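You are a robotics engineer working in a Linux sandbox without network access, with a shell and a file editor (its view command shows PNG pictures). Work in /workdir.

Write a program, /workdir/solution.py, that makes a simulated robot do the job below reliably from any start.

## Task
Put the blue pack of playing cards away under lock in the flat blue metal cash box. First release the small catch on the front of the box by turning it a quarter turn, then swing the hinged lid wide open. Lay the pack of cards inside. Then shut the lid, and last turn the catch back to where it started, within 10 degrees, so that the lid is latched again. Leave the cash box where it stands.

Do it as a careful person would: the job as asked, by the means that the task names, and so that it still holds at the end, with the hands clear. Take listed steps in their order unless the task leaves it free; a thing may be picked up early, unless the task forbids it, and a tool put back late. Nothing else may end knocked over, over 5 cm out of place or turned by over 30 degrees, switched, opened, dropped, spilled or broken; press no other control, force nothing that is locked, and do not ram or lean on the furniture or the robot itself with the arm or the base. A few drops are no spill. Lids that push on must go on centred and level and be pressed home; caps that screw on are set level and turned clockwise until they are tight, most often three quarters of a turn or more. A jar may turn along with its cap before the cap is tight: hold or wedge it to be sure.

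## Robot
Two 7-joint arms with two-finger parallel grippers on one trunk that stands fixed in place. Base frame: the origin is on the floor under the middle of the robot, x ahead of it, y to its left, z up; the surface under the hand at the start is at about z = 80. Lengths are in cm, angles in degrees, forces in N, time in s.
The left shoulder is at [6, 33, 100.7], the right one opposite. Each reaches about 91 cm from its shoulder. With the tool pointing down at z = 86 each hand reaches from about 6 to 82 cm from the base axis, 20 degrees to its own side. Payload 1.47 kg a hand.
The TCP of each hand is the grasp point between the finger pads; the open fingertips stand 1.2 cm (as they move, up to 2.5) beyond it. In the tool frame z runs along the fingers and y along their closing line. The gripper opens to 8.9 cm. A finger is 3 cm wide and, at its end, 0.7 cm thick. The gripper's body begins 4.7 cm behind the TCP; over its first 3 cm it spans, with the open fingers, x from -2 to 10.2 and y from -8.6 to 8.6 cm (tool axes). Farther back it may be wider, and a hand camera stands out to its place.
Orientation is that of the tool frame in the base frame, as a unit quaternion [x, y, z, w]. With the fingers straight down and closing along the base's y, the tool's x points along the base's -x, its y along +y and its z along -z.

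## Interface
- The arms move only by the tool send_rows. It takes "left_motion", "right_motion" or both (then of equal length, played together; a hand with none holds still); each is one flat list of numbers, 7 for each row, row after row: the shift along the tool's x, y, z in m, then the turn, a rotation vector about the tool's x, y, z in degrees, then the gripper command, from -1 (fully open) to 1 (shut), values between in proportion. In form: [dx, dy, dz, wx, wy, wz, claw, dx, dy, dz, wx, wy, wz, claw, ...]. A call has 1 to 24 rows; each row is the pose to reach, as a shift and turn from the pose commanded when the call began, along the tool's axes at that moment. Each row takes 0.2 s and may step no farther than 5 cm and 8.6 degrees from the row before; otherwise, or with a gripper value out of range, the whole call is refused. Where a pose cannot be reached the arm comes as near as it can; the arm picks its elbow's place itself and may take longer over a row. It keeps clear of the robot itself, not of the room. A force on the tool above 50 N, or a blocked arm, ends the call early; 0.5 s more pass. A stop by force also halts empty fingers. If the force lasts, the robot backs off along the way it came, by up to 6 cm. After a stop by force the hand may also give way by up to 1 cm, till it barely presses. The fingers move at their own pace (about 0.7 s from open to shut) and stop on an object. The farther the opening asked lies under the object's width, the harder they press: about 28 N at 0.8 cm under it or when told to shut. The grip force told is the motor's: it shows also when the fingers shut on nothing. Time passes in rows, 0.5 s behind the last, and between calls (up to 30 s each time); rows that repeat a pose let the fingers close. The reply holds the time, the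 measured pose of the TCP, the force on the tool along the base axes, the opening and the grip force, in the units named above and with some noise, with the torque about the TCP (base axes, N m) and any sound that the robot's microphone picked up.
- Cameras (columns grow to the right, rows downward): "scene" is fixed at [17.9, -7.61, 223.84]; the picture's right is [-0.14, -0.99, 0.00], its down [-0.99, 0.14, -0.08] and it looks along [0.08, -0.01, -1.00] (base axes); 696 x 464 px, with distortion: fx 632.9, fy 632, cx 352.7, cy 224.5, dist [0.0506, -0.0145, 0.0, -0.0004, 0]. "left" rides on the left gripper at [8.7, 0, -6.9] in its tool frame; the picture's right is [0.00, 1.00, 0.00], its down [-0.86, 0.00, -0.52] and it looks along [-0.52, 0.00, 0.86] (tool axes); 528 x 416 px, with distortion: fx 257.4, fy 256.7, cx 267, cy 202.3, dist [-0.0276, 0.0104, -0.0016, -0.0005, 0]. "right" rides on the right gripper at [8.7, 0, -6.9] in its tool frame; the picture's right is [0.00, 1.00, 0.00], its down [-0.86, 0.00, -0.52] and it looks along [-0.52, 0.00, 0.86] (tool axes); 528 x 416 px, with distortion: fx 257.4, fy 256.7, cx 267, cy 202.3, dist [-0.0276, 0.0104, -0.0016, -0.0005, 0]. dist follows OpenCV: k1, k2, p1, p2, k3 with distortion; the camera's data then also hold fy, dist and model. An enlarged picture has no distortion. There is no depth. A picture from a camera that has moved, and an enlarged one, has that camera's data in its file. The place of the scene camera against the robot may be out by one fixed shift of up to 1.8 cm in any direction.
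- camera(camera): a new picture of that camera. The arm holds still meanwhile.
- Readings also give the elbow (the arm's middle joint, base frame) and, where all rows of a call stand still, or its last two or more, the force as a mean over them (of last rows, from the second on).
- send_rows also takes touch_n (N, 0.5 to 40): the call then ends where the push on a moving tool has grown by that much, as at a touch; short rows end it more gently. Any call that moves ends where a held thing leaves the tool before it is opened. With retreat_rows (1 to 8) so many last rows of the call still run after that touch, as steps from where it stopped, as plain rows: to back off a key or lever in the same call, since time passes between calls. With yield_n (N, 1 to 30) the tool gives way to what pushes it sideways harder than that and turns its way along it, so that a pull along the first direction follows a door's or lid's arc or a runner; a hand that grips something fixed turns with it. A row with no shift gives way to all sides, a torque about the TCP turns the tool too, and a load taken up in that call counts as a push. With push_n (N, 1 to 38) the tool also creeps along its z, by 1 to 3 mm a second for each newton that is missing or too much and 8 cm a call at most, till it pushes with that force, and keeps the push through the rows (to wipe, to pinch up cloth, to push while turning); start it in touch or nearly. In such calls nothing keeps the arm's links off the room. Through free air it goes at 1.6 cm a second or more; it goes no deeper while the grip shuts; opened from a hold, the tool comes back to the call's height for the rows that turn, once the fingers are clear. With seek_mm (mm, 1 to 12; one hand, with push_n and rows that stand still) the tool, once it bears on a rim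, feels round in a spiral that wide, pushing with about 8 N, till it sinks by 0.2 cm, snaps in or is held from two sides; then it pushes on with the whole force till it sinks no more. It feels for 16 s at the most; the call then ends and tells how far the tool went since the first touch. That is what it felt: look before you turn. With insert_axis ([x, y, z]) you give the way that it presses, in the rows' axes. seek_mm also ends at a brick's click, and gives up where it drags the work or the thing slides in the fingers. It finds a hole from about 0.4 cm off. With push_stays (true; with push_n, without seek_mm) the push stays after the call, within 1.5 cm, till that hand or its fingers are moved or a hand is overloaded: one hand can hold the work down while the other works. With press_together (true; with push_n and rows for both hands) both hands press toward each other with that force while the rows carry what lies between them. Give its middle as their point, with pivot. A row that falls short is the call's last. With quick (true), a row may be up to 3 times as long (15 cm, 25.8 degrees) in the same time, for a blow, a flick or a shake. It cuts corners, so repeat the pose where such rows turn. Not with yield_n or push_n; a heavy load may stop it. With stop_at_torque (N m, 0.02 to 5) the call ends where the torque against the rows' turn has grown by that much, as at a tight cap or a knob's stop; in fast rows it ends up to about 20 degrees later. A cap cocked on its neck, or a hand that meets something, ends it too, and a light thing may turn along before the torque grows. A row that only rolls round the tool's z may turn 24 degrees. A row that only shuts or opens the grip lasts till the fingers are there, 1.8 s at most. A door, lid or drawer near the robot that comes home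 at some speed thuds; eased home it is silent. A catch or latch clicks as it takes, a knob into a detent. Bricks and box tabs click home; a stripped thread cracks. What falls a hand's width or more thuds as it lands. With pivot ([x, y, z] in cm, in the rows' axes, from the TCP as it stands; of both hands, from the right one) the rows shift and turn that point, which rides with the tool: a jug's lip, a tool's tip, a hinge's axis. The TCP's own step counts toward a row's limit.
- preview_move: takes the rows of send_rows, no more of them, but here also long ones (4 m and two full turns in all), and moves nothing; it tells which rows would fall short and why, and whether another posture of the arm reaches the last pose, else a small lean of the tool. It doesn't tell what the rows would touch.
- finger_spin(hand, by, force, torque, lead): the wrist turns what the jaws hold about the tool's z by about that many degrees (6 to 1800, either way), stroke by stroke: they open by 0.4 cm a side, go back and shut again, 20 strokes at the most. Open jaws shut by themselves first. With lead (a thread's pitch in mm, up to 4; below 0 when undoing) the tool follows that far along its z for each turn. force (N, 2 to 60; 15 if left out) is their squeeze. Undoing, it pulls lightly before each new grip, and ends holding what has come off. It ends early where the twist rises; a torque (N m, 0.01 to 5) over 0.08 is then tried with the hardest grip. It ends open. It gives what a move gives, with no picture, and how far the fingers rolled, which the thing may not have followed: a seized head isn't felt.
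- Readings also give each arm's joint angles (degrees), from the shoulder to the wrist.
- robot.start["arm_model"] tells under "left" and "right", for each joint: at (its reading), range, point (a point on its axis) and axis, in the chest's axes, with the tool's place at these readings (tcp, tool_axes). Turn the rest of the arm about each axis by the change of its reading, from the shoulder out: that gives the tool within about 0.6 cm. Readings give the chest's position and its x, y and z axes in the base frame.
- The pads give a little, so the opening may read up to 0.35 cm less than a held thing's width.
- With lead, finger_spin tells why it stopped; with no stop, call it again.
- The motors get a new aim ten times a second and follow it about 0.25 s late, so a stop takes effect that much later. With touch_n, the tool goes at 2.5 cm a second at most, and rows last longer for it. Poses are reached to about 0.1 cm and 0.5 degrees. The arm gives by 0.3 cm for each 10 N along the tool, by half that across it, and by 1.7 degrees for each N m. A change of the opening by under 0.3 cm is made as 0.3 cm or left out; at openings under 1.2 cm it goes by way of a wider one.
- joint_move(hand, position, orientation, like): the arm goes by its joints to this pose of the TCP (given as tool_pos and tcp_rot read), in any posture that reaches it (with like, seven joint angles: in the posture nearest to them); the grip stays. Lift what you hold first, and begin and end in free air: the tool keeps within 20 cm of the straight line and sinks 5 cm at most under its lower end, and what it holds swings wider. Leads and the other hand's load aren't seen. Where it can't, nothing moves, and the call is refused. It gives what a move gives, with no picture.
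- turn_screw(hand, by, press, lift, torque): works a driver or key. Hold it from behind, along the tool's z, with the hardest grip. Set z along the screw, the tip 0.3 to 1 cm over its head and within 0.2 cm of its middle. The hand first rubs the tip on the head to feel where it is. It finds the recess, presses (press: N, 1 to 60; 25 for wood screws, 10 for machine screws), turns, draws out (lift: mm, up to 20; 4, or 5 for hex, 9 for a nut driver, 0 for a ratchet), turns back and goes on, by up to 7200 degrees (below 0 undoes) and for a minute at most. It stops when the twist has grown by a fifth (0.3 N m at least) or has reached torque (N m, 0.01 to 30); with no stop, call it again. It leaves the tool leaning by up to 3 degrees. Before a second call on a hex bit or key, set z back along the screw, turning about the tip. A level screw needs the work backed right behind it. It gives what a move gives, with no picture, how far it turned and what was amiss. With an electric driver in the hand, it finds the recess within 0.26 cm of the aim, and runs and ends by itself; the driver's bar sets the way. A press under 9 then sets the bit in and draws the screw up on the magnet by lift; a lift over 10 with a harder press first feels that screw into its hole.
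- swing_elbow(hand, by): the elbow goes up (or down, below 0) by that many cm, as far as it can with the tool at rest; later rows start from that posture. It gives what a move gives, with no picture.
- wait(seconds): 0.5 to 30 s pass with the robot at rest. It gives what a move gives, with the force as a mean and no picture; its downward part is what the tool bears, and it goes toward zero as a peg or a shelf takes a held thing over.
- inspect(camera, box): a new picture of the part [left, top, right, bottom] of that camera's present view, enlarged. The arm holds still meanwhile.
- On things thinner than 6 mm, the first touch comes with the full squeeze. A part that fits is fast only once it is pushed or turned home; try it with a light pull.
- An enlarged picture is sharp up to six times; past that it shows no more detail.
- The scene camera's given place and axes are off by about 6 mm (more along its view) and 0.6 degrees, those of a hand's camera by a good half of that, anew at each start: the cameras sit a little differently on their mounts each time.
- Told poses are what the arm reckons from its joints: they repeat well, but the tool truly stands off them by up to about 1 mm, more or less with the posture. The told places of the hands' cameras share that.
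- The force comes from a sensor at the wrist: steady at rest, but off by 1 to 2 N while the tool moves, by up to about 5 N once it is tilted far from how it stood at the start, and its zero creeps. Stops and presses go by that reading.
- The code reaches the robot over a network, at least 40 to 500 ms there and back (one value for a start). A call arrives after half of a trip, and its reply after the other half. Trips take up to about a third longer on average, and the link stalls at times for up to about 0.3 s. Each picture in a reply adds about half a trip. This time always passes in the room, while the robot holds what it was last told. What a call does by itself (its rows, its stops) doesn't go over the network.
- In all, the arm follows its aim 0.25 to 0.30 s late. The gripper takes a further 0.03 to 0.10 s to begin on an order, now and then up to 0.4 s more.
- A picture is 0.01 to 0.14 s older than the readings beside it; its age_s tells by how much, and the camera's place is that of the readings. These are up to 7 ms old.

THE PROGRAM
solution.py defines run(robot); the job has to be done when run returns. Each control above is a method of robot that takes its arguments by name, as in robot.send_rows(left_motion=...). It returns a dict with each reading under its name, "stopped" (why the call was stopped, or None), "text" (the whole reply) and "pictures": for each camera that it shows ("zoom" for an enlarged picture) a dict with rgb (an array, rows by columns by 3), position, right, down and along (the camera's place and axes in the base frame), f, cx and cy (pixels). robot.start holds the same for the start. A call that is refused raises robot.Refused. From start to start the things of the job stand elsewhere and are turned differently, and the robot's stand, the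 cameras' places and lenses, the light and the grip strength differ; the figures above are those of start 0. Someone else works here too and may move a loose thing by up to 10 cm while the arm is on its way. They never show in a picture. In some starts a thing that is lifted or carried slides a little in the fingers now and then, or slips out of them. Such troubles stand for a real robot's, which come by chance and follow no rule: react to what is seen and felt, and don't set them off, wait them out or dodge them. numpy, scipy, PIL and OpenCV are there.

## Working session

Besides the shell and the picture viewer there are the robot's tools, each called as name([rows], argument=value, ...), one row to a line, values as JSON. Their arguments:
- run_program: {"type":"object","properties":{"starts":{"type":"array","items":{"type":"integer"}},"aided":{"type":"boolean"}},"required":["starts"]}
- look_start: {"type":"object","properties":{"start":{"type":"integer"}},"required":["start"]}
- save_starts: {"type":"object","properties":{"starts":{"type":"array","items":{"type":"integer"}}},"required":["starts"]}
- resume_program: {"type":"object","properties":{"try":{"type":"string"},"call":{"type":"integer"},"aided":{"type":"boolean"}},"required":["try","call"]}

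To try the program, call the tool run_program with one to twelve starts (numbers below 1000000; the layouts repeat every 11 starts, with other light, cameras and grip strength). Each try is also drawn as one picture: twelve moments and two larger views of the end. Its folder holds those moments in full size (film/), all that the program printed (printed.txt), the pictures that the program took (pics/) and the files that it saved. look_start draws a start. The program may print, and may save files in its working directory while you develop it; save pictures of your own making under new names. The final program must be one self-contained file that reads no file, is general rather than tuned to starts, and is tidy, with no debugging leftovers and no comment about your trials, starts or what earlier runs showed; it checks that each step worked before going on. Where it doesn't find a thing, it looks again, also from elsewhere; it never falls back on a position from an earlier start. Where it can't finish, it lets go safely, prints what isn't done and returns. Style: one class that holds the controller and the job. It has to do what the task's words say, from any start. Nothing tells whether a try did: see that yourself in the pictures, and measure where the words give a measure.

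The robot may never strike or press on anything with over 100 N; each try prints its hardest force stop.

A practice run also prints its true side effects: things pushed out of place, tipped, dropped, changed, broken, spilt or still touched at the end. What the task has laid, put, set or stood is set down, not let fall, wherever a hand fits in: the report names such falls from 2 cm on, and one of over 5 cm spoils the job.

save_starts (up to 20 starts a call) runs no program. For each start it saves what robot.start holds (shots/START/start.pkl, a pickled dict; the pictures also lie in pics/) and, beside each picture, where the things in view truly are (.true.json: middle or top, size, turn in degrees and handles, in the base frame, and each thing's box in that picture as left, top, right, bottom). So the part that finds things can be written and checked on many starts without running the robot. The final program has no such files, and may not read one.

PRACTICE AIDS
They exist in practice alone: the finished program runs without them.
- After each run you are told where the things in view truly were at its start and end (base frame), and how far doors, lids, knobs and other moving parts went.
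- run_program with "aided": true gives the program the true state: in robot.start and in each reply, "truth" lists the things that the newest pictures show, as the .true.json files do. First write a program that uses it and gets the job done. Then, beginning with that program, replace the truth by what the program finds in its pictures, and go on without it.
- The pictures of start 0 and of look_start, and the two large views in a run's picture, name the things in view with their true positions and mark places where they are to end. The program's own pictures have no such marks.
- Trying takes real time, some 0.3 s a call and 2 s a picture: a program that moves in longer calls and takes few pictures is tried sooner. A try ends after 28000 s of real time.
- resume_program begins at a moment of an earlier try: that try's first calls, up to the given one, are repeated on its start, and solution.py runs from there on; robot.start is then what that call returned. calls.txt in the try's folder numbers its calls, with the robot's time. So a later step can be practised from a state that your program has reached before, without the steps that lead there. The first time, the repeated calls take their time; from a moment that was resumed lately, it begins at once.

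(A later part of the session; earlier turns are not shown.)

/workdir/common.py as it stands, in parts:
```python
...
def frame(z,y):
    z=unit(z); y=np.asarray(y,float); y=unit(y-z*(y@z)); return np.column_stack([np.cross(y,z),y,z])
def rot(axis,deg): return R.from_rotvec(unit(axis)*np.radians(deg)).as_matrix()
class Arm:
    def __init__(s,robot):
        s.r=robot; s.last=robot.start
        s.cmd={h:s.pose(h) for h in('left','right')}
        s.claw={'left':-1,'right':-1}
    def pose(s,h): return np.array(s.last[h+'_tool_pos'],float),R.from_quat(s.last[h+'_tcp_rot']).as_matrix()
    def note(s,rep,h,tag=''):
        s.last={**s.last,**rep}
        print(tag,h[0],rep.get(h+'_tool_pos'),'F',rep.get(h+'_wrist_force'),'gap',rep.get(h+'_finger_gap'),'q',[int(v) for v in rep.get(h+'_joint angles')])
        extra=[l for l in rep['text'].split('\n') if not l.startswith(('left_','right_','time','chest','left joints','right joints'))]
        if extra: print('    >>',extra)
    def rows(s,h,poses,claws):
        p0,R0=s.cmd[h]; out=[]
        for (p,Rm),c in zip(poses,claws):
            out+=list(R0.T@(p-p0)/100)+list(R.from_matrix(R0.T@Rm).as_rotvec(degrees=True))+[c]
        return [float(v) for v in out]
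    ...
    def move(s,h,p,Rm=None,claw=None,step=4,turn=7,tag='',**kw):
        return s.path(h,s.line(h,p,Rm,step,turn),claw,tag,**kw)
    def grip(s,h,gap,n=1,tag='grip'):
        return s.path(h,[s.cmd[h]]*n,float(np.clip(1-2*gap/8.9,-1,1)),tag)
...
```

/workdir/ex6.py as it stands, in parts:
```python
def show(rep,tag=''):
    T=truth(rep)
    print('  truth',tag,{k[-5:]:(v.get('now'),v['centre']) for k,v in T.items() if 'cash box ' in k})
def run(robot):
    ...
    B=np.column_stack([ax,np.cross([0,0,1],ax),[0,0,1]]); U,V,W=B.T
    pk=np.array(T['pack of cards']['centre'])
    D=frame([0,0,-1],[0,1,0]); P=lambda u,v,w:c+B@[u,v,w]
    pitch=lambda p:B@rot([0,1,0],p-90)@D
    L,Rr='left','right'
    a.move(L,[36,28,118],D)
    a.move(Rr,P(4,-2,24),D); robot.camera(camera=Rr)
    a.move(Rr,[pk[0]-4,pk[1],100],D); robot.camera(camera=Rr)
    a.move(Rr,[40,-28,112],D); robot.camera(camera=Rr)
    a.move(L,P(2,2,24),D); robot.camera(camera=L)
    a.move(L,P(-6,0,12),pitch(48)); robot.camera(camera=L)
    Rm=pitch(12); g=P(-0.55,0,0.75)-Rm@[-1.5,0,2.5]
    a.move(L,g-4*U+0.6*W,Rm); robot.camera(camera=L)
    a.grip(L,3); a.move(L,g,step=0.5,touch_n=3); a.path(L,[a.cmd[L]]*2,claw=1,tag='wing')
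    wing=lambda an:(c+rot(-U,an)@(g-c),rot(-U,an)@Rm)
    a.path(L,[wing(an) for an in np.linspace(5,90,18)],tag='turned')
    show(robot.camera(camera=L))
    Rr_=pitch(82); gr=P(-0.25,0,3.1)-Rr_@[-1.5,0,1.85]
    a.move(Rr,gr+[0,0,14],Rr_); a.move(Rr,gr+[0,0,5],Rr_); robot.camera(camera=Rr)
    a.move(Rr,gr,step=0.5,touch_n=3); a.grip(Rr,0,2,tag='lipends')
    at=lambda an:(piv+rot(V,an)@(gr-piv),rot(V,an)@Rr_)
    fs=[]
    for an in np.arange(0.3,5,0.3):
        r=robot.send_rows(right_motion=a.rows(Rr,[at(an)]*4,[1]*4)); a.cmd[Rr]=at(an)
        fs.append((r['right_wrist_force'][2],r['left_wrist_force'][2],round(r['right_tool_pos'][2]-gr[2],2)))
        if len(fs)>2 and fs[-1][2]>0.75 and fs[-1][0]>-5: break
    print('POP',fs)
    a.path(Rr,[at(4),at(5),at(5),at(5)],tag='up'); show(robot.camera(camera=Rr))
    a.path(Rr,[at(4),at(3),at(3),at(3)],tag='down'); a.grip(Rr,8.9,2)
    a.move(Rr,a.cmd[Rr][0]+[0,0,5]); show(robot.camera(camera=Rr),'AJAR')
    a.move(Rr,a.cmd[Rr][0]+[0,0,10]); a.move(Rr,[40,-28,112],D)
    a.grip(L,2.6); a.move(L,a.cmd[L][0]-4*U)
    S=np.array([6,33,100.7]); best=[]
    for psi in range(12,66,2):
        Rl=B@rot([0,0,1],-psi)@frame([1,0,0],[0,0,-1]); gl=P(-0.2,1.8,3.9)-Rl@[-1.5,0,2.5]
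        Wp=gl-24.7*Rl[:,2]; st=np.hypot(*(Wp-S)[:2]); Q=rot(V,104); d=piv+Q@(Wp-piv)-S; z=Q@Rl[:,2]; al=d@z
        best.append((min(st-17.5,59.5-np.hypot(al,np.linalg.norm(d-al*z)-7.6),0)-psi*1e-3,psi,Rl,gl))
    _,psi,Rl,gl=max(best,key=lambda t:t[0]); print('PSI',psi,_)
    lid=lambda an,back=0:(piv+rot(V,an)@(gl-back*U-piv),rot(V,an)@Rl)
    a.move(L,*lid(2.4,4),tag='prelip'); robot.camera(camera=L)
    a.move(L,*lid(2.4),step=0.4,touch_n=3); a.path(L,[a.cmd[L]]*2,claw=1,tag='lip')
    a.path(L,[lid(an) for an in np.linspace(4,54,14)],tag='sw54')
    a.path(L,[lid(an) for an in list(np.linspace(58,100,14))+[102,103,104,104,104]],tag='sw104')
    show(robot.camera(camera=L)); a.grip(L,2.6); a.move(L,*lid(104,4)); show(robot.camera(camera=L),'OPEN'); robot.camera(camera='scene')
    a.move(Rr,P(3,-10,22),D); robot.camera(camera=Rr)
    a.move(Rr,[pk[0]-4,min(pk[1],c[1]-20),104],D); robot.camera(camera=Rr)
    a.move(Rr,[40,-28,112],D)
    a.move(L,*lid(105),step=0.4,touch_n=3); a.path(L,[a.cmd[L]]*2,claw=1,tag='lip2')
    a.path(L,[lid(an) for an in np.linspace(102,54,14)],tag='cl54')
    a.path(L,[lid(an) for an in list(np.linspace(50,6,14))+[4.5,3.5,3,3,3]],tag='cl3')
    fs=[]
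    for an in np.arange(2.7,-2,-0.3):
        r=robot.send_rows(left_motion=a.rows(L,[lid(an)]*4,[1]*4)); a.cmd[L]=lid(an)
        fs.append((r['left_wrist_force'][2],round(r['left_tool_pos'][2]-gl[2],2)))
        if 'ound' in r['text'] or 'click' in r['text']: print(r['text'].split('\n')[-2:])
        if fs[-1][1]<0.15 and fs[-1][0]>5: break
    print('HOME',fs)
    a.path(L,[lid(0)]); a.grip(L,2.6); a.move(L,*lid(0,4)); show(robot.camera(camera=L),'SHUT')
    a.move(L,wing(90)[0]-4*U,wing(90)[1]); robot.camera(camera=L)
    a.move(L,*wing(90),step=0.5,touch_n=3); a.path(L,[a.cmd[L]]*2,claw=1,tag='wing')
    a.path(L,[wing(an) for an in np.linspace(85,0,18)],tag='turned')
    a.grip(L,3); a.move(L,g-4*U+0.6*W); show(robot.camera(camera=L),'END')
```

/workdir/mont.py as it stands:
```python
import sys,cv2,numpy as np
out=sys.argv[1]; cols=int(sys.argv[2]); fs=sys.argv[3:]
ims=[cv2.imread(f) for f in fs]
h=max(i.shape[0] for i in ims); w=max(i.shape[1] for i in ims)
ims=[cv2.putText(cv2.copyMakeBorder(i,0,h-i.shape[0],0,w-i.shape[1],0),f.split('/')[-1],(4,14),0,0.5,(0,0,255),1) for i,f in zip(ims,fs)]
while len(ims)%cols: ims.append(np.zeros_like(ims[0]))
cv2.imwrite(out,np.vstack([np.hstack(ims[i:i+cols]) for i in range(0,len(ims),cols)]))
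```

run_program(starts=[0,1,6], aided=true)

```text
start 0: the program crashed; ended at 83 s after 64 calls; force stops 0; side effects: none; picture: runs/009_start0/film.png
truly, at the start (base frame, cm): cash box catch middle [31.5, 7.0, 83.3], turned to 0.0 degrees (shut 0.0, open 90.0); cash box lid middle [39.6, 6.9, 87.5], turned to -0.0 degrees (shut 0.0, open 105.0); pack of cards middle [50.7, -23.7, 80.9], turned -99.0 degrees; box lid middle [64.0, -20.0, 89.7], turned 90.0 degrees; cash box middle [40.3, 6.9, 82.6], turned -90.0 degrees
truly, at the end (base frame, cm): cash box catch middle [31.5, 7.2, 83.3], turned to 0.0 degrees (shut 0.0, open 90.0); cash box lid middle [39.6, 7.0, 87.5], turned to -0.0 degrees (shut 0.0, open 105.0); pack of cards middle [50.7, -23.7, 80.9], turned -99.0 degrees; cash box middle [40.3, 7.0, 82.6], turned -90.0 degrees; gift box middle [64.0, -20.0, 84.8], turned 90.0 degrees; box lid middle [64.0, -20.0, 89.7], turned 90.0 degrees; right stock cupboard door middle [32.7, -9.9, 44.1], turned to 0.0 degrees (shut 0.0, open 108.0)
truly, parts that move: cash box catch turns from 0 (shut) to 90 (open) degrees: 0 at the start, 0 to 0 on the way, 0 at the end; cash box lid turns from 0 (shut) to 105 (open) degrees: -0 at the start, -0 to 0.1 on the way, -0 at the end; right stock cupboard door turns from 0 (shut) to 108 (open) degrees: 0 at the start, 0 to 0 on the way, 0 at the end
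012
prelip l [21.31, 2.06, 84.3] F [-0.3, -0.5, 0.3] gap 2.59 q [65, 21, 38, 146, -76, 94, -12]
 l [25.27, 2.22, 84.27] F [-0.3, -0.6, 0.5] gap 2.59 q [61, 19, 35, 148, -82, 90, -14]
lip l [25.27, 2.21, 84.27] F [-0.3, -0.6, 0.6] gap 0.0 q [61, 19, 35, 148, -82, 90, -14]
sw54 l [34.57, -12.46, 84.34] F [-0.3, -0.5, 0.8] gap 0.0 q [71, 68, 18, 54, -65, 123, -38]
sw104 l [35.61, -13.82, 84.16] F [-12.3, 6.6, 3.4] gap 0.0 q [75, 81, 14, 31, -67, 128, -50]
    >> ['left hand out of reach, approached as far as the arm can: row 2 (row 2: the arm is stretched; short by 0.7 cm and 2.0 degrees)']
  truth  {'catch': (0.0, [31.5, 7.2, 83.3]), 'x lid': (-0.0, [39.6, 7.0, 87.5])}
grip l [35.62, -13.85, 84.15] F [-12.4, 6.5, 3.5] gap 2.59 q [75, 80, 14, 32, -67, 128, -50]
 l [35.49, -14.13, 84.11] F [-11.0, -1.3, -0.8] gap 2.59 q [77, 88, 13, 19, -70, 130, -55]
    >> ['left hand out of reach, approached as far as the arm can: row 1 (row 1: the arm is stretched; short by 3.7 cm and 0.0 degrees)']
  truth OPEN {'catch': (0.0, [31.5, 7.2, 83.3]), 'x lid': (-0.0, [39.6, 7.0, 87.5])}
 r [34.7, -3.1, 105.02] F [0.1, -0.2, 0.2] gap 8.86 q [44, -12, 1, 116, 0, 75, -134]
 r [46.76, -23.63, 103.98] F [-0.1, 0.0, 0.0] gap 8.86 q [32, -12, -17, 117, -3, 74, -163]
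 r [40.13, -28.04, 112.05] F [0.0, 0.0, 0.1] gap 8.86 q [30, -26, -16, 115, -7, 89, -164]
 l [35.56, -14.27, 84.16] F [0.1, -0.4, 0.6] gap 2.59 q [76, 85, 15, 23, -70, 130, -54]
    >> ["stopped in row 2 (left hand): the force on the tool changed by as much as was asked; the commanded pose now lies on the row's line, as far along as the tool got"]
lip2 l [35.52, -14.18, 84.08] F [-0.2, -0.3, 0.5] gap 0.0 q [76, 86, 15, 23, -70, 130, -54]
Traceback (most recent call last):
  File "solution.py", line 103, in run
    a.path(L,[lid(an) for an in np.linspace(102,54,14)],tag='cl54')
    ~~~~~~^^^^^^^^^^^^^^^^^^^^^^^^^^^^^^^^^^^^^^^^^^^^^^^^^^^^^^^^^
  File "solution.py", line 29, in path
    rep=s.r.send_rows(**{h+'_motion':s.rows(h,part,[s.claw[h]]*len(part))},**kw)
Refused: row 1 steps farther than a row can; nothing moved

start 1: the program crashed; ended at 83 s after 61 calls; force stops 0; side effects: cash box lid is still touched; picture: runs/009_start1/film.png
truly, at the start (base frame, cm): cash box catch middle [36.5, 8.1, 83.3], turned to 0.0 degrees (shut 0.0, open 90.0); cash box lid middle [44.6, 7.9, 87.5], turned to -0.0 degrees (shut 0.0, open 105.0); pack of cards middle [63.9, -1.9, 80.9], turned -96.0 degrees; cash box middle [45.3, 7.9, 82.6], turned -90.0 degrees; ball of jute twine middle [52.0, 42.0, 83.7], turned 90.0 degrees
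truly, at the end (base frame, cm): cash box catch middle [36.9, 8.5, 82.8], turned to 89.8 degrees (shut 0.0, open 90.0); cash box lid middle [45.6, 8.0, 89.1], turned to 10.7 degrees (shut 0.0, open 105.0); pack of cards middle [63.9, -1.9, 80.9], turned -96.0 degrees; cash box middle [45.7, 8.0, 82.6], turned -91.0 degrees; ball of jute twine middle [52.0, 42.0, 83.7], turned 90.0 degrees; box lid middle [69.0, -20.0, 89.7], turned 90.0 degrees; gift box middle [69.0, -20.0, 84.8], turned 90.0 degrees; toy car middle [68.0, 35.9, 83.1], turned 90.0 degrees
truly, parts that move: cash box catch turns from 0 (shut) to 90 (open) degrees: 0 at the start, 0 to 89.9 on the way, 89.8 at the end; cash box lid turns from 0 (shut) to 105 (open) degrees: -0 at the start, -0 to 14.8 on the way, 10.7 at the end; right stock cupboard door turns from 0 (shut) to 108 (open) degrees: 0 at the start, 0 to 0 on the way, 0 at the end; left stock cupboard door turns from 0 (shut) to 108 (open) degrees: 0 at the start, 0 to 0 on the way, 0 at the end
, -0.1, -0.9] gap 0.0 q [142, 40, -51, 175, -124, 73, 125]
sw54 l [33.92, 11.76, 89.47] F [-1.5, -0.9, -2.8] gap 0.0 q [175, 61, -83, 178, -147, 39, 155]
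    >> ['left hand out of reach, approached as far as the arm can: row 5 (row 5: joint 1 at its end (1 is at the shoulder); short by 0.8 cm and 2.0 degrees)']
sw104 l [34.07, 11.85, 89.64] F [-2.0, -1.3, -2.4] gap 0.0 q [175, 62, -83, 178, -149, 39, 158]
    >> ['left hand out of reach, approached as far as the arm can: row 1 (row 1: joint 1 at its end (1 is at the shoulder); short by 1.1 cm and 3.0 degrees)']
  truth  {'catch': (89.8, [36.5, 8.2, 82.8]), 'x lid': (11.1, [45.3, 7.9, 89.1])}
grip l [34.17, 11.86, 89.6] F [-0.9, -0.5, -2.7] gap 2.55 q [174, 61, -83, 178, -149, 40, 158]
 l [34.16, 11.86, 89.61] F [-0.9, 0.1, -2.6] gap 2.59 q [175, 63, -82, 178, -149, 39, 159]
    >> ['left hand out of reach, approached as far as the arm can: row 1 (row 1: joint 1 at its end (1 is at the shoulder); short by 4.0 cm and 0.0 degrees)']
  truth OPEN {'catch': (89.8, [36.5, 8.2, 82.8]), 'x lid': (14.5, [45.5, 7.9, 89.6])}
 r [39.69, -2.14, 103.96] F [0.3, -0.1, -0.5] gap 8.89 q [31, -4, 11, 109, 0, 74, -138]
 r [59.86, -12.08, 103.12] F [0.5, 0.1, -0.6] gap 8.89 q [19, 20, 2, 79, 0, 79, -158]
 r [40.06, -28.03, 111.1] F [0.3, 0.0, -0.3] gap 8.89 q [12, -25, -3, 117, -1, 87, -170]
 l [34.54, 12.16, 89.52] F [-1.5, 1.3, -2.5] gap 2.62 q [173, 62, -82, 178, -150, 40, 159]
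    >> ["stopped in row 3 (left hand): the force on the tool changed by as much as was asked; the commanded pose now lies on the row's line, as far along as the tool got"]
lip2 l [34.49, 12.13, 89.53] F [-2.1, 0.6, -2.4] gap 0.0 q [173, 62, -82, 178, -150, 39, 159]
Traceback (most recent call last):
  File "solution.py", line 103, in run
    a.path(L,[lid(an) for an in np.linspace(102,54,14)],tag='cl54')
    ~~~~~~^^^^^^^^^^^^^^^^^^^^^^^^^^^^^^^^^^^^^^^^^^^^^^^^^^^^^^^^^
  File "solution.py", line 29, in path
    rep=s.r.send_rows(**{h+'_motion':s.rows(h,part,[s.claw[h]]*len(part))},**kw)
Refused: row 1 steps farther than a row can; nothing moved

start 6: the program ran to its end; ended at 134 s after 91 calls; force stops 0; side effects: none; picture: runs/009_start6/film.png
truly, at the start (base frame, cm): cash box catch middle [41.5, -6.0, 83.3], turned to 0.0 degrees (shut 0.0, open 90.0); cash box lid middle [49.6, -6.2, 87.5], turned to -0.0 degrees (shut 0.0, open 105.0); pack of cards middle [49.9, -27.5, 80.9], turned -137.0 degrees; cash box middle [50.3, -6.2, 82.6], turned -90.0 degrees
truly, at the end (base frame, cm): cash box catch middle [41.5, -5.9, 82.8], turned to 90.0 degrees (shut 0.0, open 90.0); cash box lid middle [49.8, -6.2, 87.9], turned to 2.4 degrees (shut 0.0, open 105.0); pack of cards middle [49.9, -27.5, 80.9], turned -137.0 degrees; cash box middle [50.3, -6.2, 82.6], turned -90.0 degrees; box lid middle [74.0, -25.0, 89.7], turned 90.0 degrees; right stock cupboard door middle [42.7, -14.9, 44.1], turned to 0.0 degrees (shut 0.0, open 108.0); gift box middle [74.0, -25.0, 84.8], turned 90.0 degrees
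truly, parts that move: cash box catch turns from 0 (shut) to 90 (open) degrees: 0 at the start, 0 to 90 on the way, 90 at the end; cash box lid turns from 0 (shut) to 105 (open) degrees: -0 at the start, -0 to 11.1 on the way, 2.4 at the end; right stock cupboard door turns from 0 (shut) to 108 (open) degrees: 0 at the start, 0 to 0 on the way, 0 at the end
])}
 r [44.63, -16.21, 104.88] F [0.2, 0.1, -0.1] gap 8.84 q [65, -14, -37, 115, -9, 76, -148]
 r [45.95, -27.42, 104.01] F [-0.3, -0.1, -0.3] gap 8.84 q [61, -22, -45, 119, -15, 76, -158]
 r [40.04, -27.94, 112.01] F [0.0, -0.3, -0.3] gap 8.84 q [57, -32, -34, 115, -17, 92, -152]
 l [37.02, -3.3, 91.23] F [0.3, -0.7, 0.7] gap 2.55 q [149, 67, -81, 160, -175, 64, 166]
    >> ["left hand out of reach, approached as far as the arm can: row 5 (row 5: the arm would meet the robot's body; short by 0.4 cm and 0.0 degrees)"]
lip2 l [37.01, -3.3, 91.24] F [0.3, -0.5, 0.8] gap 0.0 q [149, 67, -81, 160, -175, 64, 166]
cl54 l [37.01, -3.3, 91.24] F [0.1, -0.7, 0.8] gap 0.0 q [149, 67, -81, 160, -175, 64, 166]
    >> ["left hand out of reach, approached as far as the arm can: row 1 (row 1: the arm would meet the robot's body; short by 1.0 cm and 3.0 degrees)"]
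cl3 l [36.67, -3.29, 89.75] F [0.1, -0.7, 0.8] gap 0.0 q [146, 65, -75, 160, -167, 67, 157]
    >> ["left hand out of reach, approached as far as the arm can: row 2 (row 2: the arm would meet the robot's body; short by 1.0 cm and 3.0 degrees)"]
HOME [(1.3, np.float64(2.85)), (1.1, np.float64(2.75)), (0.9, np.float64(2.63)), (1.0, np.float64(2.53)), (1.0, np.float64(2.43)), (0.8, np.float64(2.33)), (0.9, np.float64(2.24)), (1.0, np.float64(2.14)), (1.0, np.float64(2.04)), (1.0, np.float64(1.95)), (0.8, np.float64(1.84)), (0.8, np.float64(1.79)), (1.2, np.float64(1.69)), (1.1, np.float64(1.56)), (1.2, np.float64(1.47)), (1.1, np.float64(1.37))]
 l [36.43, -3.38, 88.7] F [0.0, -0.6, 0.9] gap 0.0 q [144, 62, -71, 160, -163, 70, 150]
grip l [36.44, -3.37, 88.7] F [-0.1, -0.6, 0.8] gap 2.6 q [144, 62, -71, 160, -163, 70, 150]
 l [32.47, -3.35, 89.05] F [0.0, -0.4, 1.1] gap 2.6 q [155, 59, -73, 164, -158, 64, 146]
  truth SHUT {'catch': (90.0, [41.5, -5.9, 82.8]), 'x lid': (2.4, [49.8, -6.2, 87.9])}
 l [31.81, -6.52, 85.17] F [0.3, -1.4, 1.0] gap 2.6 q [135, 36, -49, 140, -94, 57, 80]
 l [35.76, -6.55, 84.93] F [-0.2, -0.7, 1.1] gap 2.6 q [129, 39, -50, 138, -100, 54, 83]
wing l [35.75, -6.55, 84.94] F [0.0, -0.7, 0.6] gap 0.0 q [129, 38, -51, 138, -100, 54, 83]
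turned l [35.71, -6.34, 84.7] F [-0.3, -0.7, 1.0] gap 0.0 q [126, 33, -51, 134, -81, 48, -26]
grip l [35.72, -6.31, 84.7] F [-0.1, -0.4, 0.8] gap 2.99 q [126, 33, -51, 134, -81, 48, -26]
 l [31.78, -6.28, 85.65] F [-0.3, -0.6, 0.7] gap 2.99 q [131, 28, -50, 136, -77, 54, -28]
  truth END {'catch': (90.0, [41.5, -5.9, 82.8]), 'x lid': (2.4, [49.8, -6.2, 87.9])}
```

```bash
cd /workdir; for s in 0 1 6; do echo == $s; grep -n -E "^ l |^[a-z0-9]+ l |>>|POP|AJAR|PSI" runs/009_start$s/printed.txt | head -19 | sed -e 's/np.float64//g' -e 's/left hand out of reach, approached as far as the arm can//' | cut -c1-260; done
```

```text
== 0
1: l [36.0, 27.99, 117.94] F [0.3, -0.3, 0.0] gap 8.89 q [67, -38, -32, 107, -20, 105, -145]
5: l [33.59, 8.85, 106.9] F [0.2, 0.0, 0.5] gap 8.89 q [74, -24, -26, 121, -11, 81, -128]
6: l [25.6, 6.95, 94.87] F [0.3, -0.7, 0.3] gap 8.89 q [67, -37, 7, 161, -46, 53, -77]
7: l [24.22, 6.94, 83.29] F [-0.3, -0.4, 0.5] gap 8.89 q [61, 15, 37, 157, -82, 88, -8]
8:grip l [24.24, 6.97, 83.31] F [-0.3, -0.5, 0.5] gap 3.01 q [61, 15, 37, 157, -82, 88, -9]
9: l [24.78, 6.96, 83.2] F [-0.2, -0.3, 0.4] gap 2.97 q [61, 15, 36, 157, -83, 88, -8]
10:    >> [": row 2 (row 2: the arm would meet the robot's body; short by 0.3 cm and 0.0 degrees)"]
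11:wing l [24.78, 6.95, 83.21] F [-0.1, -0.4, 0.3] gap 0.0 q [61, 15, 36, 157, -83, 88, -8]
12:turned l [24.78, 6.96, 83.21] F [-0.1, -0.5, 0.4] gap 0.0 q [61, 15, 36, 157, -83, 88, -8]
13:    >> [": row 1 (row 1: the arm would meet the robot's body; short by 0.0 cm and 5.0 degrees)"]
19:POP [(-0.2, 0.4, (0.07)), (-1.8, 0.4, (0.1)), (-2.6, 0.4, (0.2)), (-5.2, 0.4, (0.32)), (-5.9, 0.4, (0.4)), (-5.1, 0.5, (0.5)), (-5.6, 0.5, (0.59)), (-5.2, 0.4, (0.69)), (-5.5, 0.5, (0.78)), (-7.0, 0.5, (0.92)), (-6.2, 0.5, (1.02)), (-4.8, 0.5, (1.11))]
25:  truth AJAR {'catch': (0.0, [31.5, 7.2, 83.3]), 'x lid': (-0.0, [39.6, 7.0, 87.5])}
28:grip l [24.78, 6.95, 83.21] F [-0.2, -0.4, 0.4] gap 2.59 q [61, 15, 36, 157, -83, 88, -8]
29: l [20.81, 6.95, 83.2] F [-0.1, -0.2, -0.2] gap 2.59 q [65, 17, 40, 155, -75, 91, -7]
30:PSI 12 -0.012
31:prelip l [21.31, 2.06, 84.3] F [-0.3, -0.5, 0.3] gap 2.59 q [65, 21, 38, 146, -76, 94, -12]
32: l [25.27, 2.22, 84.27] F [-0.3, -0.6, 0.5] gap 2.59 q [61, 19, 35, 148, -82, 90, -14]
33:lip l [25.27, 2.21, 84.27] F [-0.3, -0.6, 0.6] gap 0.0 q [61, 19, 35, 148, -82, 90, -14]
34:sw54 l [34.57, -12.46, 84.34] F [-0.3, -0.5, 0.8] gap 0.0 q [71, 68, 18, 54, -65, 123, -38]
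== 1
1: l [36.04, 28.02, 118.01] F [-0.2, -0.3, -0.2] gap 8.89 q [51, -33, -25, 107, -14, 102, -153]
5: l [38.61, 9.85, 106.83] F [-0.2, 0.0, 0.1] gap 8.89 q [57, -16, -19, 116, -5, 79, -139]
6: l [30.63, 7.89, 94.86] F [0.0, 0.4, -0.3] gap 8.89 q [48, -36, 13, 162, -46, 40, -86]
7: l [29.29, 7.83, 83.31] F [0.0, -0.1, -0.7] gap 8.89 q [32, 19, 53, 159, -95, 92, -9]
8:grip l [29.29, 7.86, 83.31] F [-0.2, 0.2, -0.8] gap 3.01 q [33, 19, 53, 159, -95, 92, -9]
9: l [33.3, 7.91, 82.67] F [-0.5, 0.3, -0.8] gap 3.01 q [29, 19, 47, 159, -104, 90, -10]
10:wing l [33.29, 7.92, 82.67] F [-0.9, 0.8, 0.0] gap 0.59 q [29, 19, 47, 159, -104, 90, -10]
11:turned l [33.28, 7.69, 82.9] F [-0.6, 0.0, 0.0] gap 0.59 q [28, 34, 44, 163, -123, 115, 85]
17:POP [(-3.0, -0.5, (0.02)), (-3.8, -0.6, (0.06)), (-5.7, -0.9, (0.13)), (-7.3, 0.4, (0.2)), (-8.0, 1.2, (0.27)), (-8.5, 1.3, (0.31)), (-10.8, 2.6, (0.4)), (-11.6, 4.0, (0.49)), (-1.5, -0.1, (1.15))]
23:  truth AJAR {'catch': (89.8, [36.5, 8.2, 82.8]), 'x lid': (2.4, [44.8, 7.9, 87.8])}
25:    >> ['right hand out of reach, approached as far as the arm can: row 3 (row 3: the arm would meet the other arm; short by 1.0 cm and 0.0 degrees)']
27:grip l [33.33, 7.69, 82.88] F [-0.3, 0.0, -1.0] gap 2.59 q [28, 34, 44, 163, -123, 115, 85]
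28: l [29.27, 7.7, 82.93] F [-0.3, 0.2, -0.7] gap 2.59 q [33, 39, 49, 163, -113, 120, 88]
29:PSI 64 -0.4288890035970993
30:prelip l [29.6, 9.05, 84.75] F [-0.6, -0.2, -1.0] gap 2.59 q [58, 15, 18, 178, -133, 102, 97]
31:    >> [": row 4 (row 4: the arm would meet the robot's body; short by 0.8 cm and 7.0 degrees)"]
32: l [32.96, 11.22, 84.65] F [-0.6, -0.2, -1.0] gap 2.59 q [142, 40, -51, 175, -124, 73, 125]
33:lip l [32.96, 11.22, 84.65] F [-0.4, -0.1, -0.9] gap 0.0 q [142, 40, -51, 175, -124, 73, 125]
34:sw54 l [33.92, 11.76, 89.47] F [-1.5, -0.9, -2.8] gap 0.0 q [175, 61, -83, 178, -147, 39, 155]
== 6
1: l [35.99, 27.93, 117.98] F [0.3, -0.3, -0.3] gap 8.89 q [34, -30, -15, 108, -8, 101, -160]
5: l [43.67, -4.22, 106.93] F [-0.1, 0.6, 0.0] gap 8.89 q [44, 10, 0, 87, 0, 82, -135]
6: l [35.63, -6.27, 94.87] F [0.4, -0.1, 0.6] gap 8.89 q [52, -3, 13, 132, -55, 46, -75]
7: l [34.39, -6.24, 83.37] F [0.1, -0.2, 1.1] gap 8.89 q [66, 26, 14, 133, -97, 81, -21]
8:grip l [34.38, -6.21, 83.34] F [0.1, -0.3, 1.0] gap 2.99 q [66, 26, 14, 133, -97, 81, -21]
9: l [38.37, -6.24, 82.69] F [0.3, -0.4, 0.6] gap 2.99 q [63, 28, 12, 131, -102, 78, -21]
10:wing l [38.4, -6.22, 82.73] F [0.1, 0.6, 1.1] gap 0.59 q [63, 28, 12, 131, -102, 78, -21]
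11:turned l [38.39, -6.44, 82.86] F [-0.2, -0.3, 0.4] gap 0.59 q [60, 33, 14, 137, -119, 91, 77]
17:POP [(0.0, 0.6, (0.02)), (-1.5, -1.0, (0.06)), (-2.3, 0.0, (0.09)), (-3.9, 2.1, (0.14)), (-5.7, 2.8, (0.17)), (-10.0, 4.4, (0.24)), (-12.2, 5.5, (0.34)), (-12.8, 6.1, (0.38)), (-12.8, 6.4, (0.42)), (-1.6, 0.3, (1.13))]
23:  truth AJAR {'catch': (90.0, [41.4, -6.0, 82.8]), 'x lid': (2.4, [49.7, -6.3, 87.9])}
26:grip l [38.38, -6.46, 82.95] F [-0.3, -0.7, 1.3] gap 2.6 q [60, 33, 14, 137, -120, 91, 77]
27: l [34.38, -6.45, 82.92] F [-0.1, -0.8, 1.1] gap 2.6 q [63, 33, 17, 139, -114, 95, 77]
28:PSI 54 -0.054
29:prelip l [34.9, -3.2, 87.81] F [-0.1, -0.8, 1.1] gap 2.6 q [128, 29, -67, 163, -171, 79, 118]
30: l [38.86, -3.31, 87.67] F [-0.1, -0.8, 1.0] gap 2.6 q [120, 36, -65, 158, -175, 81, 123]
31:lip l [38.83, -3.32, 87.65] F [-0.4, -0.7, 1.0] gap 0.79 q [120, 36, -65, 158, -175, 81, 123]
32:sw54 l [39.52, -3.27, 90.58] F [1.0, 0.8, -1.5] gap 0.79 q [142, 71, -78, 158, -175, 68, 168]
33:    >> [': row 4 (row 4: joint 5 at its end (1 is at the shoulder); short by 1.5 cm and 4.0 degrees)']
34:sw104 l [39.49, -3.3, 90.56] F [1.3, 0.7, -1.7] gap 0.79 q [142, 70, -78, 158, -174, 67, 167]
```

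```bash
cd /workdir
python3 - <<'EOF'
s=open('common.py').read()
s=s.replace("class Arm:","""_log=open('log.txt','w')
def log(*a): print(*a,file=_log,flush=True)
class Arm:""")
s=s.replace("        print(tag,h[0]","        log(tag,h[0]").replace("if extra: print('    >>',extra)","""if extra: log('    >>',extra)
        if 'out of reach' in rep['text']: print('FAIL',tag,rep.get(h+'_joint angles'),extra); raise SystemExit""")
open('common.py','w').write(s)
s=open('ex6.py').read()
s=s.replace("print('  truth'","log('  truth'").replace("print('POP',fs)","log('POP',fs); print('pop',min(f[0] for f in fs))").replace("print('HOME',fs)","log('HOME',fs); print('home',max(f[0] for f in fs))")
s=s.replace("a.move(L,P(-6,0,12),pitch(48)); robot.camera(camera=L)","""rep=robot.joint_move(hand=L,position=[float(v) for v in P(-6,0,12)],orientation=[float(v) for v in R.from_matrix(pitch(48)).as_quat()],like=[75,-20,0,145,-50,50,-70]); a.note(rep,L,'jm'); a.cmd[L]=a.pose(L)
    robot.camera(camera=L)""")
s=s.replace("Rm=pitch(12); g=P(-0.55,0,0.75)","Rm=pitch(19); g=P(-0.55,0,1.0)").replace("g-4*U+0.6*W","g-4*Rm[:,2]")
i=s.index("    S=np.array([6,33,100.7])"); j=s.index("    a.move(L,*lid(2.4,4)")
s=s[:i]+'''    S=np.array([6,33,100.7])
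    def lidpose(an,psi,back=0):
        Rl=B@rot([0,0,1],-psi)@frame([1,0,0],[0,0,-1]); gl=P(-0.2-back,1.8,3.9)-Rl@[-1.5,0,2.5]
        return piv+rot(V,an)@(gl-piv),rot(V,an)@Rl
    for psi in range(12,66,2):
        p,Rl=lidpose(105,psi,3); d=p-24.7*Rl[:,2]-S; al=d@Rl[:,2]
        if np.hypot(al,np.linalg.norm(d-al*Rl[:,2])-7.6)<60: break
    log('PSI',psi)
    lid=lambda an,back=0:lidpose(an,np.interp(an,[50,105],[12,psi]),back); gl=lid(0)[0]
'''+s[j:]
s=s.replace("tag='lip')","tag='lip'); a.grip(L,1.3)").replace("tag='lip2')","tag='lip2'); a.grip(L,1.3)").replace("lid(104,4)","lid(105,3)")
s=s.replace("[102,103,104,104,104]","[102,103,104,104.5,104.5]").replace("a.rows(L,[lid(an)]*4,[1]*4)","a.rows(L,[lid(an)]*4,[a.claw[L]]*4)").replace("np.arange(2.7,-2,-0.3)","np.arange(2.4,-3,-0.3)")
s=s.replace("print(r['text'].split('\\n')[-2:])","log(r['text'].split('\\n')[-2:])").replace("if fs[-1][1]<0.15 and fs[-1][0]>5","if fs[-1][1]<-0.2 and fs[-1][0]>5")
s=s.replace("    a.move(Rr,a.cmd[Rr][0]+[0,0,10]); a.move(Rr,[40,-28,112],D)","    a.move(Rr,[40,-28,112],D)")
open('ex6.py','w').write(s)
EOF
cat common.py ex6.py > solution.py
```

```text
(no output)
```

run_program(starts=[0,1,6], aided=true)

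```text
start 0: the program ran to its end; ended at 95 s after 64 calls; force stops 0; side effects: cash box lid is still touched; picture: runs/010_start0/film.png
truly, at the start (base frame, cm): cash box catch middle [31.5, 7.0, 83.3], turned to 0.0 degrees (shut 0.0, open 90.0); cash box lid middle [39.6, 6.9, 87.5], turned to -0.0 degrees (shut 0.0, open 105.0); pack of cards middle [50.7, -23.7, 80.9], turned -99.0 degrees; box lid middle [64.0, -20.0, 89.7], turned 90.0 degrees; cash box middle [40.3, 6.9, 82.6], turned -90.0 degrees
truly, at the end (base frame, cm): cash box catch middle [31.6, 7.4, 82.8], turned to 90.0 degrees (shut 0.0, open 90.0); cash box lid middle [42.3, 7.1, 92.0], turned to 32.7 degrees (shut 0.0, open 105.0); pack of cards middle [50.7, -23.7, 80.9], turned -99.0 degrees; cash box top [40.1, 7.1, 80.4], turned -90.0 degrees; cash box middle [40.4, 7.1, 82.6], turned -90.0 degrees; box lid middle [64.0, -20.0, 89.7], turned 90.0 degrees; gift box middle [64.0, -20.0, 84.8], turned 90.0 degrees; ball of jute twine middle [47.0, 42.0, 83.7], turned 90.0 degrees; toy car middle [63.0, 34.9, 83.1], turned 90.0 degrees
truly, parts that move: cash box catch turns from 0 (shut) to 90 (open) degrees: 0 at the start, 0 to 90 on the way, 90 at the end; cash box lid turns from 0 (shut) to 105 (open) degrees: -0 at the start, -0 to 105 on the way, 32.7 at the end; right stock cupboard door turns from 0 (shut) to 108 (open) degrees: 0 at the start, 0 to 0 on the way, 0 at the end
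pop -12.5
FAIL cl3 [175.4, 117.3, -98.1, 167.9, 93.8, 60.9, -87.7] ['left hand out of reach, approached as far as the arm can: row 7 (row 7: joint 1, 2 at its end (1 is at the shoulder); short by 1.4 cm and 4.0 degrees)']

start 1: the program ran to its end; ended at 135 s after 91 calls; force stops 0; side effects: none; picture: runs/010_start1/film.png
truly, at the start (base frame, cm): cash box catch middle [36.5, 8.1, 83.3], turned to 0.0 degrees (shut 0.0, open 90.0); cash box lid middle [44.6, 7.9, 87.5], turned to -0.0 degrees (shut 0.0, open 105.0); pack of cards middle [63.9, -1.9, 80.9], turned -96.0 degrees; cash box middle [45.3, 7.9, 82.6], turned -90.0 degrees; ball of jute twine middle [52.0, 42.0, 83.7], turned 90.0 degrees
truly, at the end (base frame, cm): cash box catch middle [36.5, 8.1, 83.3], turned to 0.1 degrees (shut 0.0, open 90.0); cash box lid middle [44.7, 7.9, 87.5], turned to -0.0 degrees (shut 0.0, open 105.0); pack of cards middle [63.9, -1.9, 80.9], turned -96.0 degrees; cash box middle [45.4, 7.9, 82.6], turned -90.0 degrees; box lid middle [69.0, -20.0, 89.7], turned 90.0 degrees; ball of jute twine middle [52.0, 42.0, 83.7], turned 90.0 degrees; gift box middle [69.0, -20.0, 84.8], turned 90.0 degrees
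truly, parts that move: cash box catch turns from 0 (shut) to 90 (open) degrees: 0 at the start, 0 to 90 on the way, 0.1 at the end; cash box lid turns from 0 (shut) to 105 (open) degrees: -0 at the start, -0 to 105 on the way, -0 at the end; right stock cupboard door turns from 0 (shut) to 108 (open) degrees: 0 at the start, 0 to 0 on the way, 0 at the end; left stock cupboard door turns from 0 (shut) to 108 (open) degrees: 0 at the start, 0 to 0 on the way, 0 at the end
pop -11.2
home 6.6

start 6: the program ran to its end; ended at 145 s after 92 calls; force stops 0; side effects: none; picture: runs/010_start6/film.png
truly, at the start (base frame, cm): cash box catch middle [41.5, -6.0, 83.3], turned to 0.0 degrees (shut 0.0, open 90.0); cash box lid middle [49.6, -6.2, 87.5], turned to -0.0 degrees (shut 0.0, open 105.0); pack of cards middle [49.9, -27.5, 80.9], turned -137.0 degrees; cash box middle [50.3, -6.2, 82.6], turned -90.0 degrees
truly, at the end (base frame, cm): cash box catch middle [41.4, -6.0, 83.3], turned to 0.2 degrees (shut 0.0, open 90.0); cash box lid middle [49.6, -6.2, 87.5], turned to -0.0 degrees (shut 0.0, open 105.0); pack of cards middle [49.9, -27.5, 80.9], turned -137.0 degrees; cash box middle [50.3, -6.2, 82.6], turned -90.0 degrees; box lid middle [74.0, -25.0, 89.7], turned 90.0 degrees; right stock cupboard door middle [42.7, -14.9, 44.1], turned to 0.0 degrees (shut 0.0, open 108.0); gift box middle [74.0, -25.0, 84.8], turned 90.0 degrees
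truly, parts that move: cash box catch turns from 0 (shut) to 90 (open) degrees: 0 at the start, 0 to 90 on the way, 0.2 at the end; cash box lid turns from 0 (shut) to 105 (open) degrees: -0 at the start, -0 to 105 on the way, -0 at the end; right stock cupboard door turns from 0 (shut) to 108 (open) degrees: 0 at the start, 0 to 0 on the way, 0 at the end
pop -13.6
home 10.6
```

```bash
cd /workdir; for s in 0 1 6; do echo == $s; grep -E "^(jm|turned|prelip|sw|cl|lip2)|>>|HOME|PSI|click|^\[" runs/010_start$s/log.txt | sed -e 's/np.float64//g' | cut -c1-330; done; python3 mont.py tmp/m.png 3 $(ls runs/010_start6/pics/*.png | tail -9 | head -6)
```

```text
== 0
jm l [25.62, 6.86, 94.92] F [0.0, -0.8, 0.0] gap 8.89 q [76, -36, 0, 160, -50, 57, -74]
turned l [28.19, 7.22, 82.97] F [-0.6, -2.0, 4.4] gap 0.59 q [73, 25, 18, 165, -107, 100, 96]
PSI 16
prelip l [24.67, 7.77, 87.8] F [0.0, -0.5, 0.8] gap 2.59 q [73, 6, 30, 167, -88, 91, 84]
sw54 l [38.06, 7.84, 102.3] F [-0.8, -0.4, -0.5] gap 1.29 q [69, -40, -24, 151, -51, 40, -15]
sw104 l [55.07, 8.01, 104.31] F [0.5, -0.2, -0.5] gap 1.29 q [154, -33, -116, 79, -8, 86, -53]
lip2 l [55.23, 8.01, 104.29] F [0.6, -0.4, 0.1] gap 0.8 q [155, -34, -116, 78, -8, 87, -53]
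cl54 l [38.04, 7.86, 102.37] F [-1.1, -0.8, -0.2] gap 1.29 q [163, 62, -127, 151, 57, 45, -93]
cl3 l [32.86, 7.7, 97.55] F [-1.6, -1.5, -0.9] gap 1.33 q [175, 117, -98, 167, 93, 60, -87]
    >> ['left hand out of reach, approached as far as the arm can: row 7 (row 7: joint 1, 2 at its end (1 is at the shoulder); short by 1.4 cm and 4.0 degrees)']
== 1
jm l [30.62, 7.89, 94.88] F [0.5, 0.5, -0.7] gap 8.89 q [67, -35, -4, 160, -56, 49, -79]
turned l [33.18, 8.35, 82.9] F [-0.5, 0.7, -1.0] gap 0.59 q [61, 24, 14, 167, -123, 101, 95]
PSI 34
prelip l [29.69, 8.79, 87.85] F [-0.6, 0.1, -0.8] gap 2.59 q [62, 3, 27, 170, -102, 88, 84]
sw54 l [42.97, 8.78, 102.31] F [-1.4, 0.7, -0.3] gap 1.29 q [59, -31, -24, 148, -44, 29, -27]
sw104 l [60.02, 9.69, 104.46] F [0.7, -0.9, 0.3] gap 1.29 q [148, -39, -116, 78, 1, 79, -61]
lip2 l [60.28, 9.74, 104.43] F [0.7, -0.6, 0.2] gap 0.8 q [149, -40, -117, 76, 1, 79, -61]
cl54 l [43.1, 8.83, 102.37] F [-1.3, 0.1, -0.9] gap 1.29 q [55, -31, -20, 149, -40, 27, -29]
cl3 l [33.79, 8.73, 87.94] F [-0.4, -0.2, -1.6] gap 1.29 q [37, 3, 38, 170, -115, 86, 83]
['chest axes: [[1.0, 0.0, 0.0], [0.0, 1.0, 0.0], [0.0, 0.0, 1.0]]', 'heard: click']
HOME [(-0.9, (0.91)), (-1.0, (0.81)), (-0.7, (0.74)), (-0.9, (0.61)), (0.5, (0.51)), (1.4, (0.47)), (2.8, (0.37)), (3.9, (0.32)), (4.0, (0.26)), (5.2, (0.18)), (-0.9, (-0.09)), (-0.8, (-0.19)), (0.3, (-0.3)), (2.5, (-0.35)), (4.4, (-0.39)), (6.6, (-0.43))]
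turned l [33.11, 7.95, 83.38] F [-0.9, 0.8, -5.8] gap 0.59 q [41, 5, 32, 160, -100, 70, -16]
== 6
jm l [35.61, -6.21, 94.87] F [0.1, -0.4, 0.4] gap 8.89 q [56, -3, 8, 132, -56, 46, -75]
turned l [38.22, -5.72, 82.93] F [0.6, -1.3, 0.9] gap 0.59 q [60, 30, 11, 143, -128, 89, 80]
PSI 60
prelip l [34.69, -5.31, 87.78] F [0.0, -0.6, 1.4] gap 2.6 q [62, 19, 18, 145, -113, 86, 73]
sw54 l [48.01, -5.16, 102.36] F [-0.1, -0.7, -0.9] gap 1.28 q [45, -3, -1, 126, -31, 22, -26]
sw104 l [65.0, -2.97, 104.08] F [0.9, 0.3, 0.7] gap 1.28 q [18, 36, -5, 71, 66, 77, -87]
lip2 l [65.16, -3.02, 104.03] F [0.7, -0.4, 0.9] gap 0.79 q [19, 37, -7, 71, 68, 78, -87]
cl54 l [48.04, -5.12, 102.42] F [-0.5, -0.7, -0.4] gap 1.28 q [46, -3, -2, 126, -31, 22, -26]
cl3 l [38.75, -5.36, 87.88] F [0.5, -0.9, 0.3] gap 1.28 q [59, 19, 13, 142, -118, 82, 72]
['chest axes: [[1.0, 0.0, 0.0], [0.0, 1.0, 0.0], [0.0, 0.0, 1.0]]', 'heard: click']
HOME [(0.9, (0.86)), (1.0, (0.75)), (1.0, (0.66)), (1.4, (0.53)), (2.8, (0.46)), (3.8, (0.43)), (4.8, (0.36)), (6.1, (0.31)), (6.7, (0.27)), (7.7, (0.21)), (8.6, (0.14)), (10.6, (0.06)), (10.5, (0.06)), (4.6, (-0.37)), (6.3, (-0.4))]
turned l [38.16, -6.14, 83.39] F [-0.5, -0.5, -5.0] gap 0.59 q [62, 22, 10, 132, -99, 69, -26]
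```

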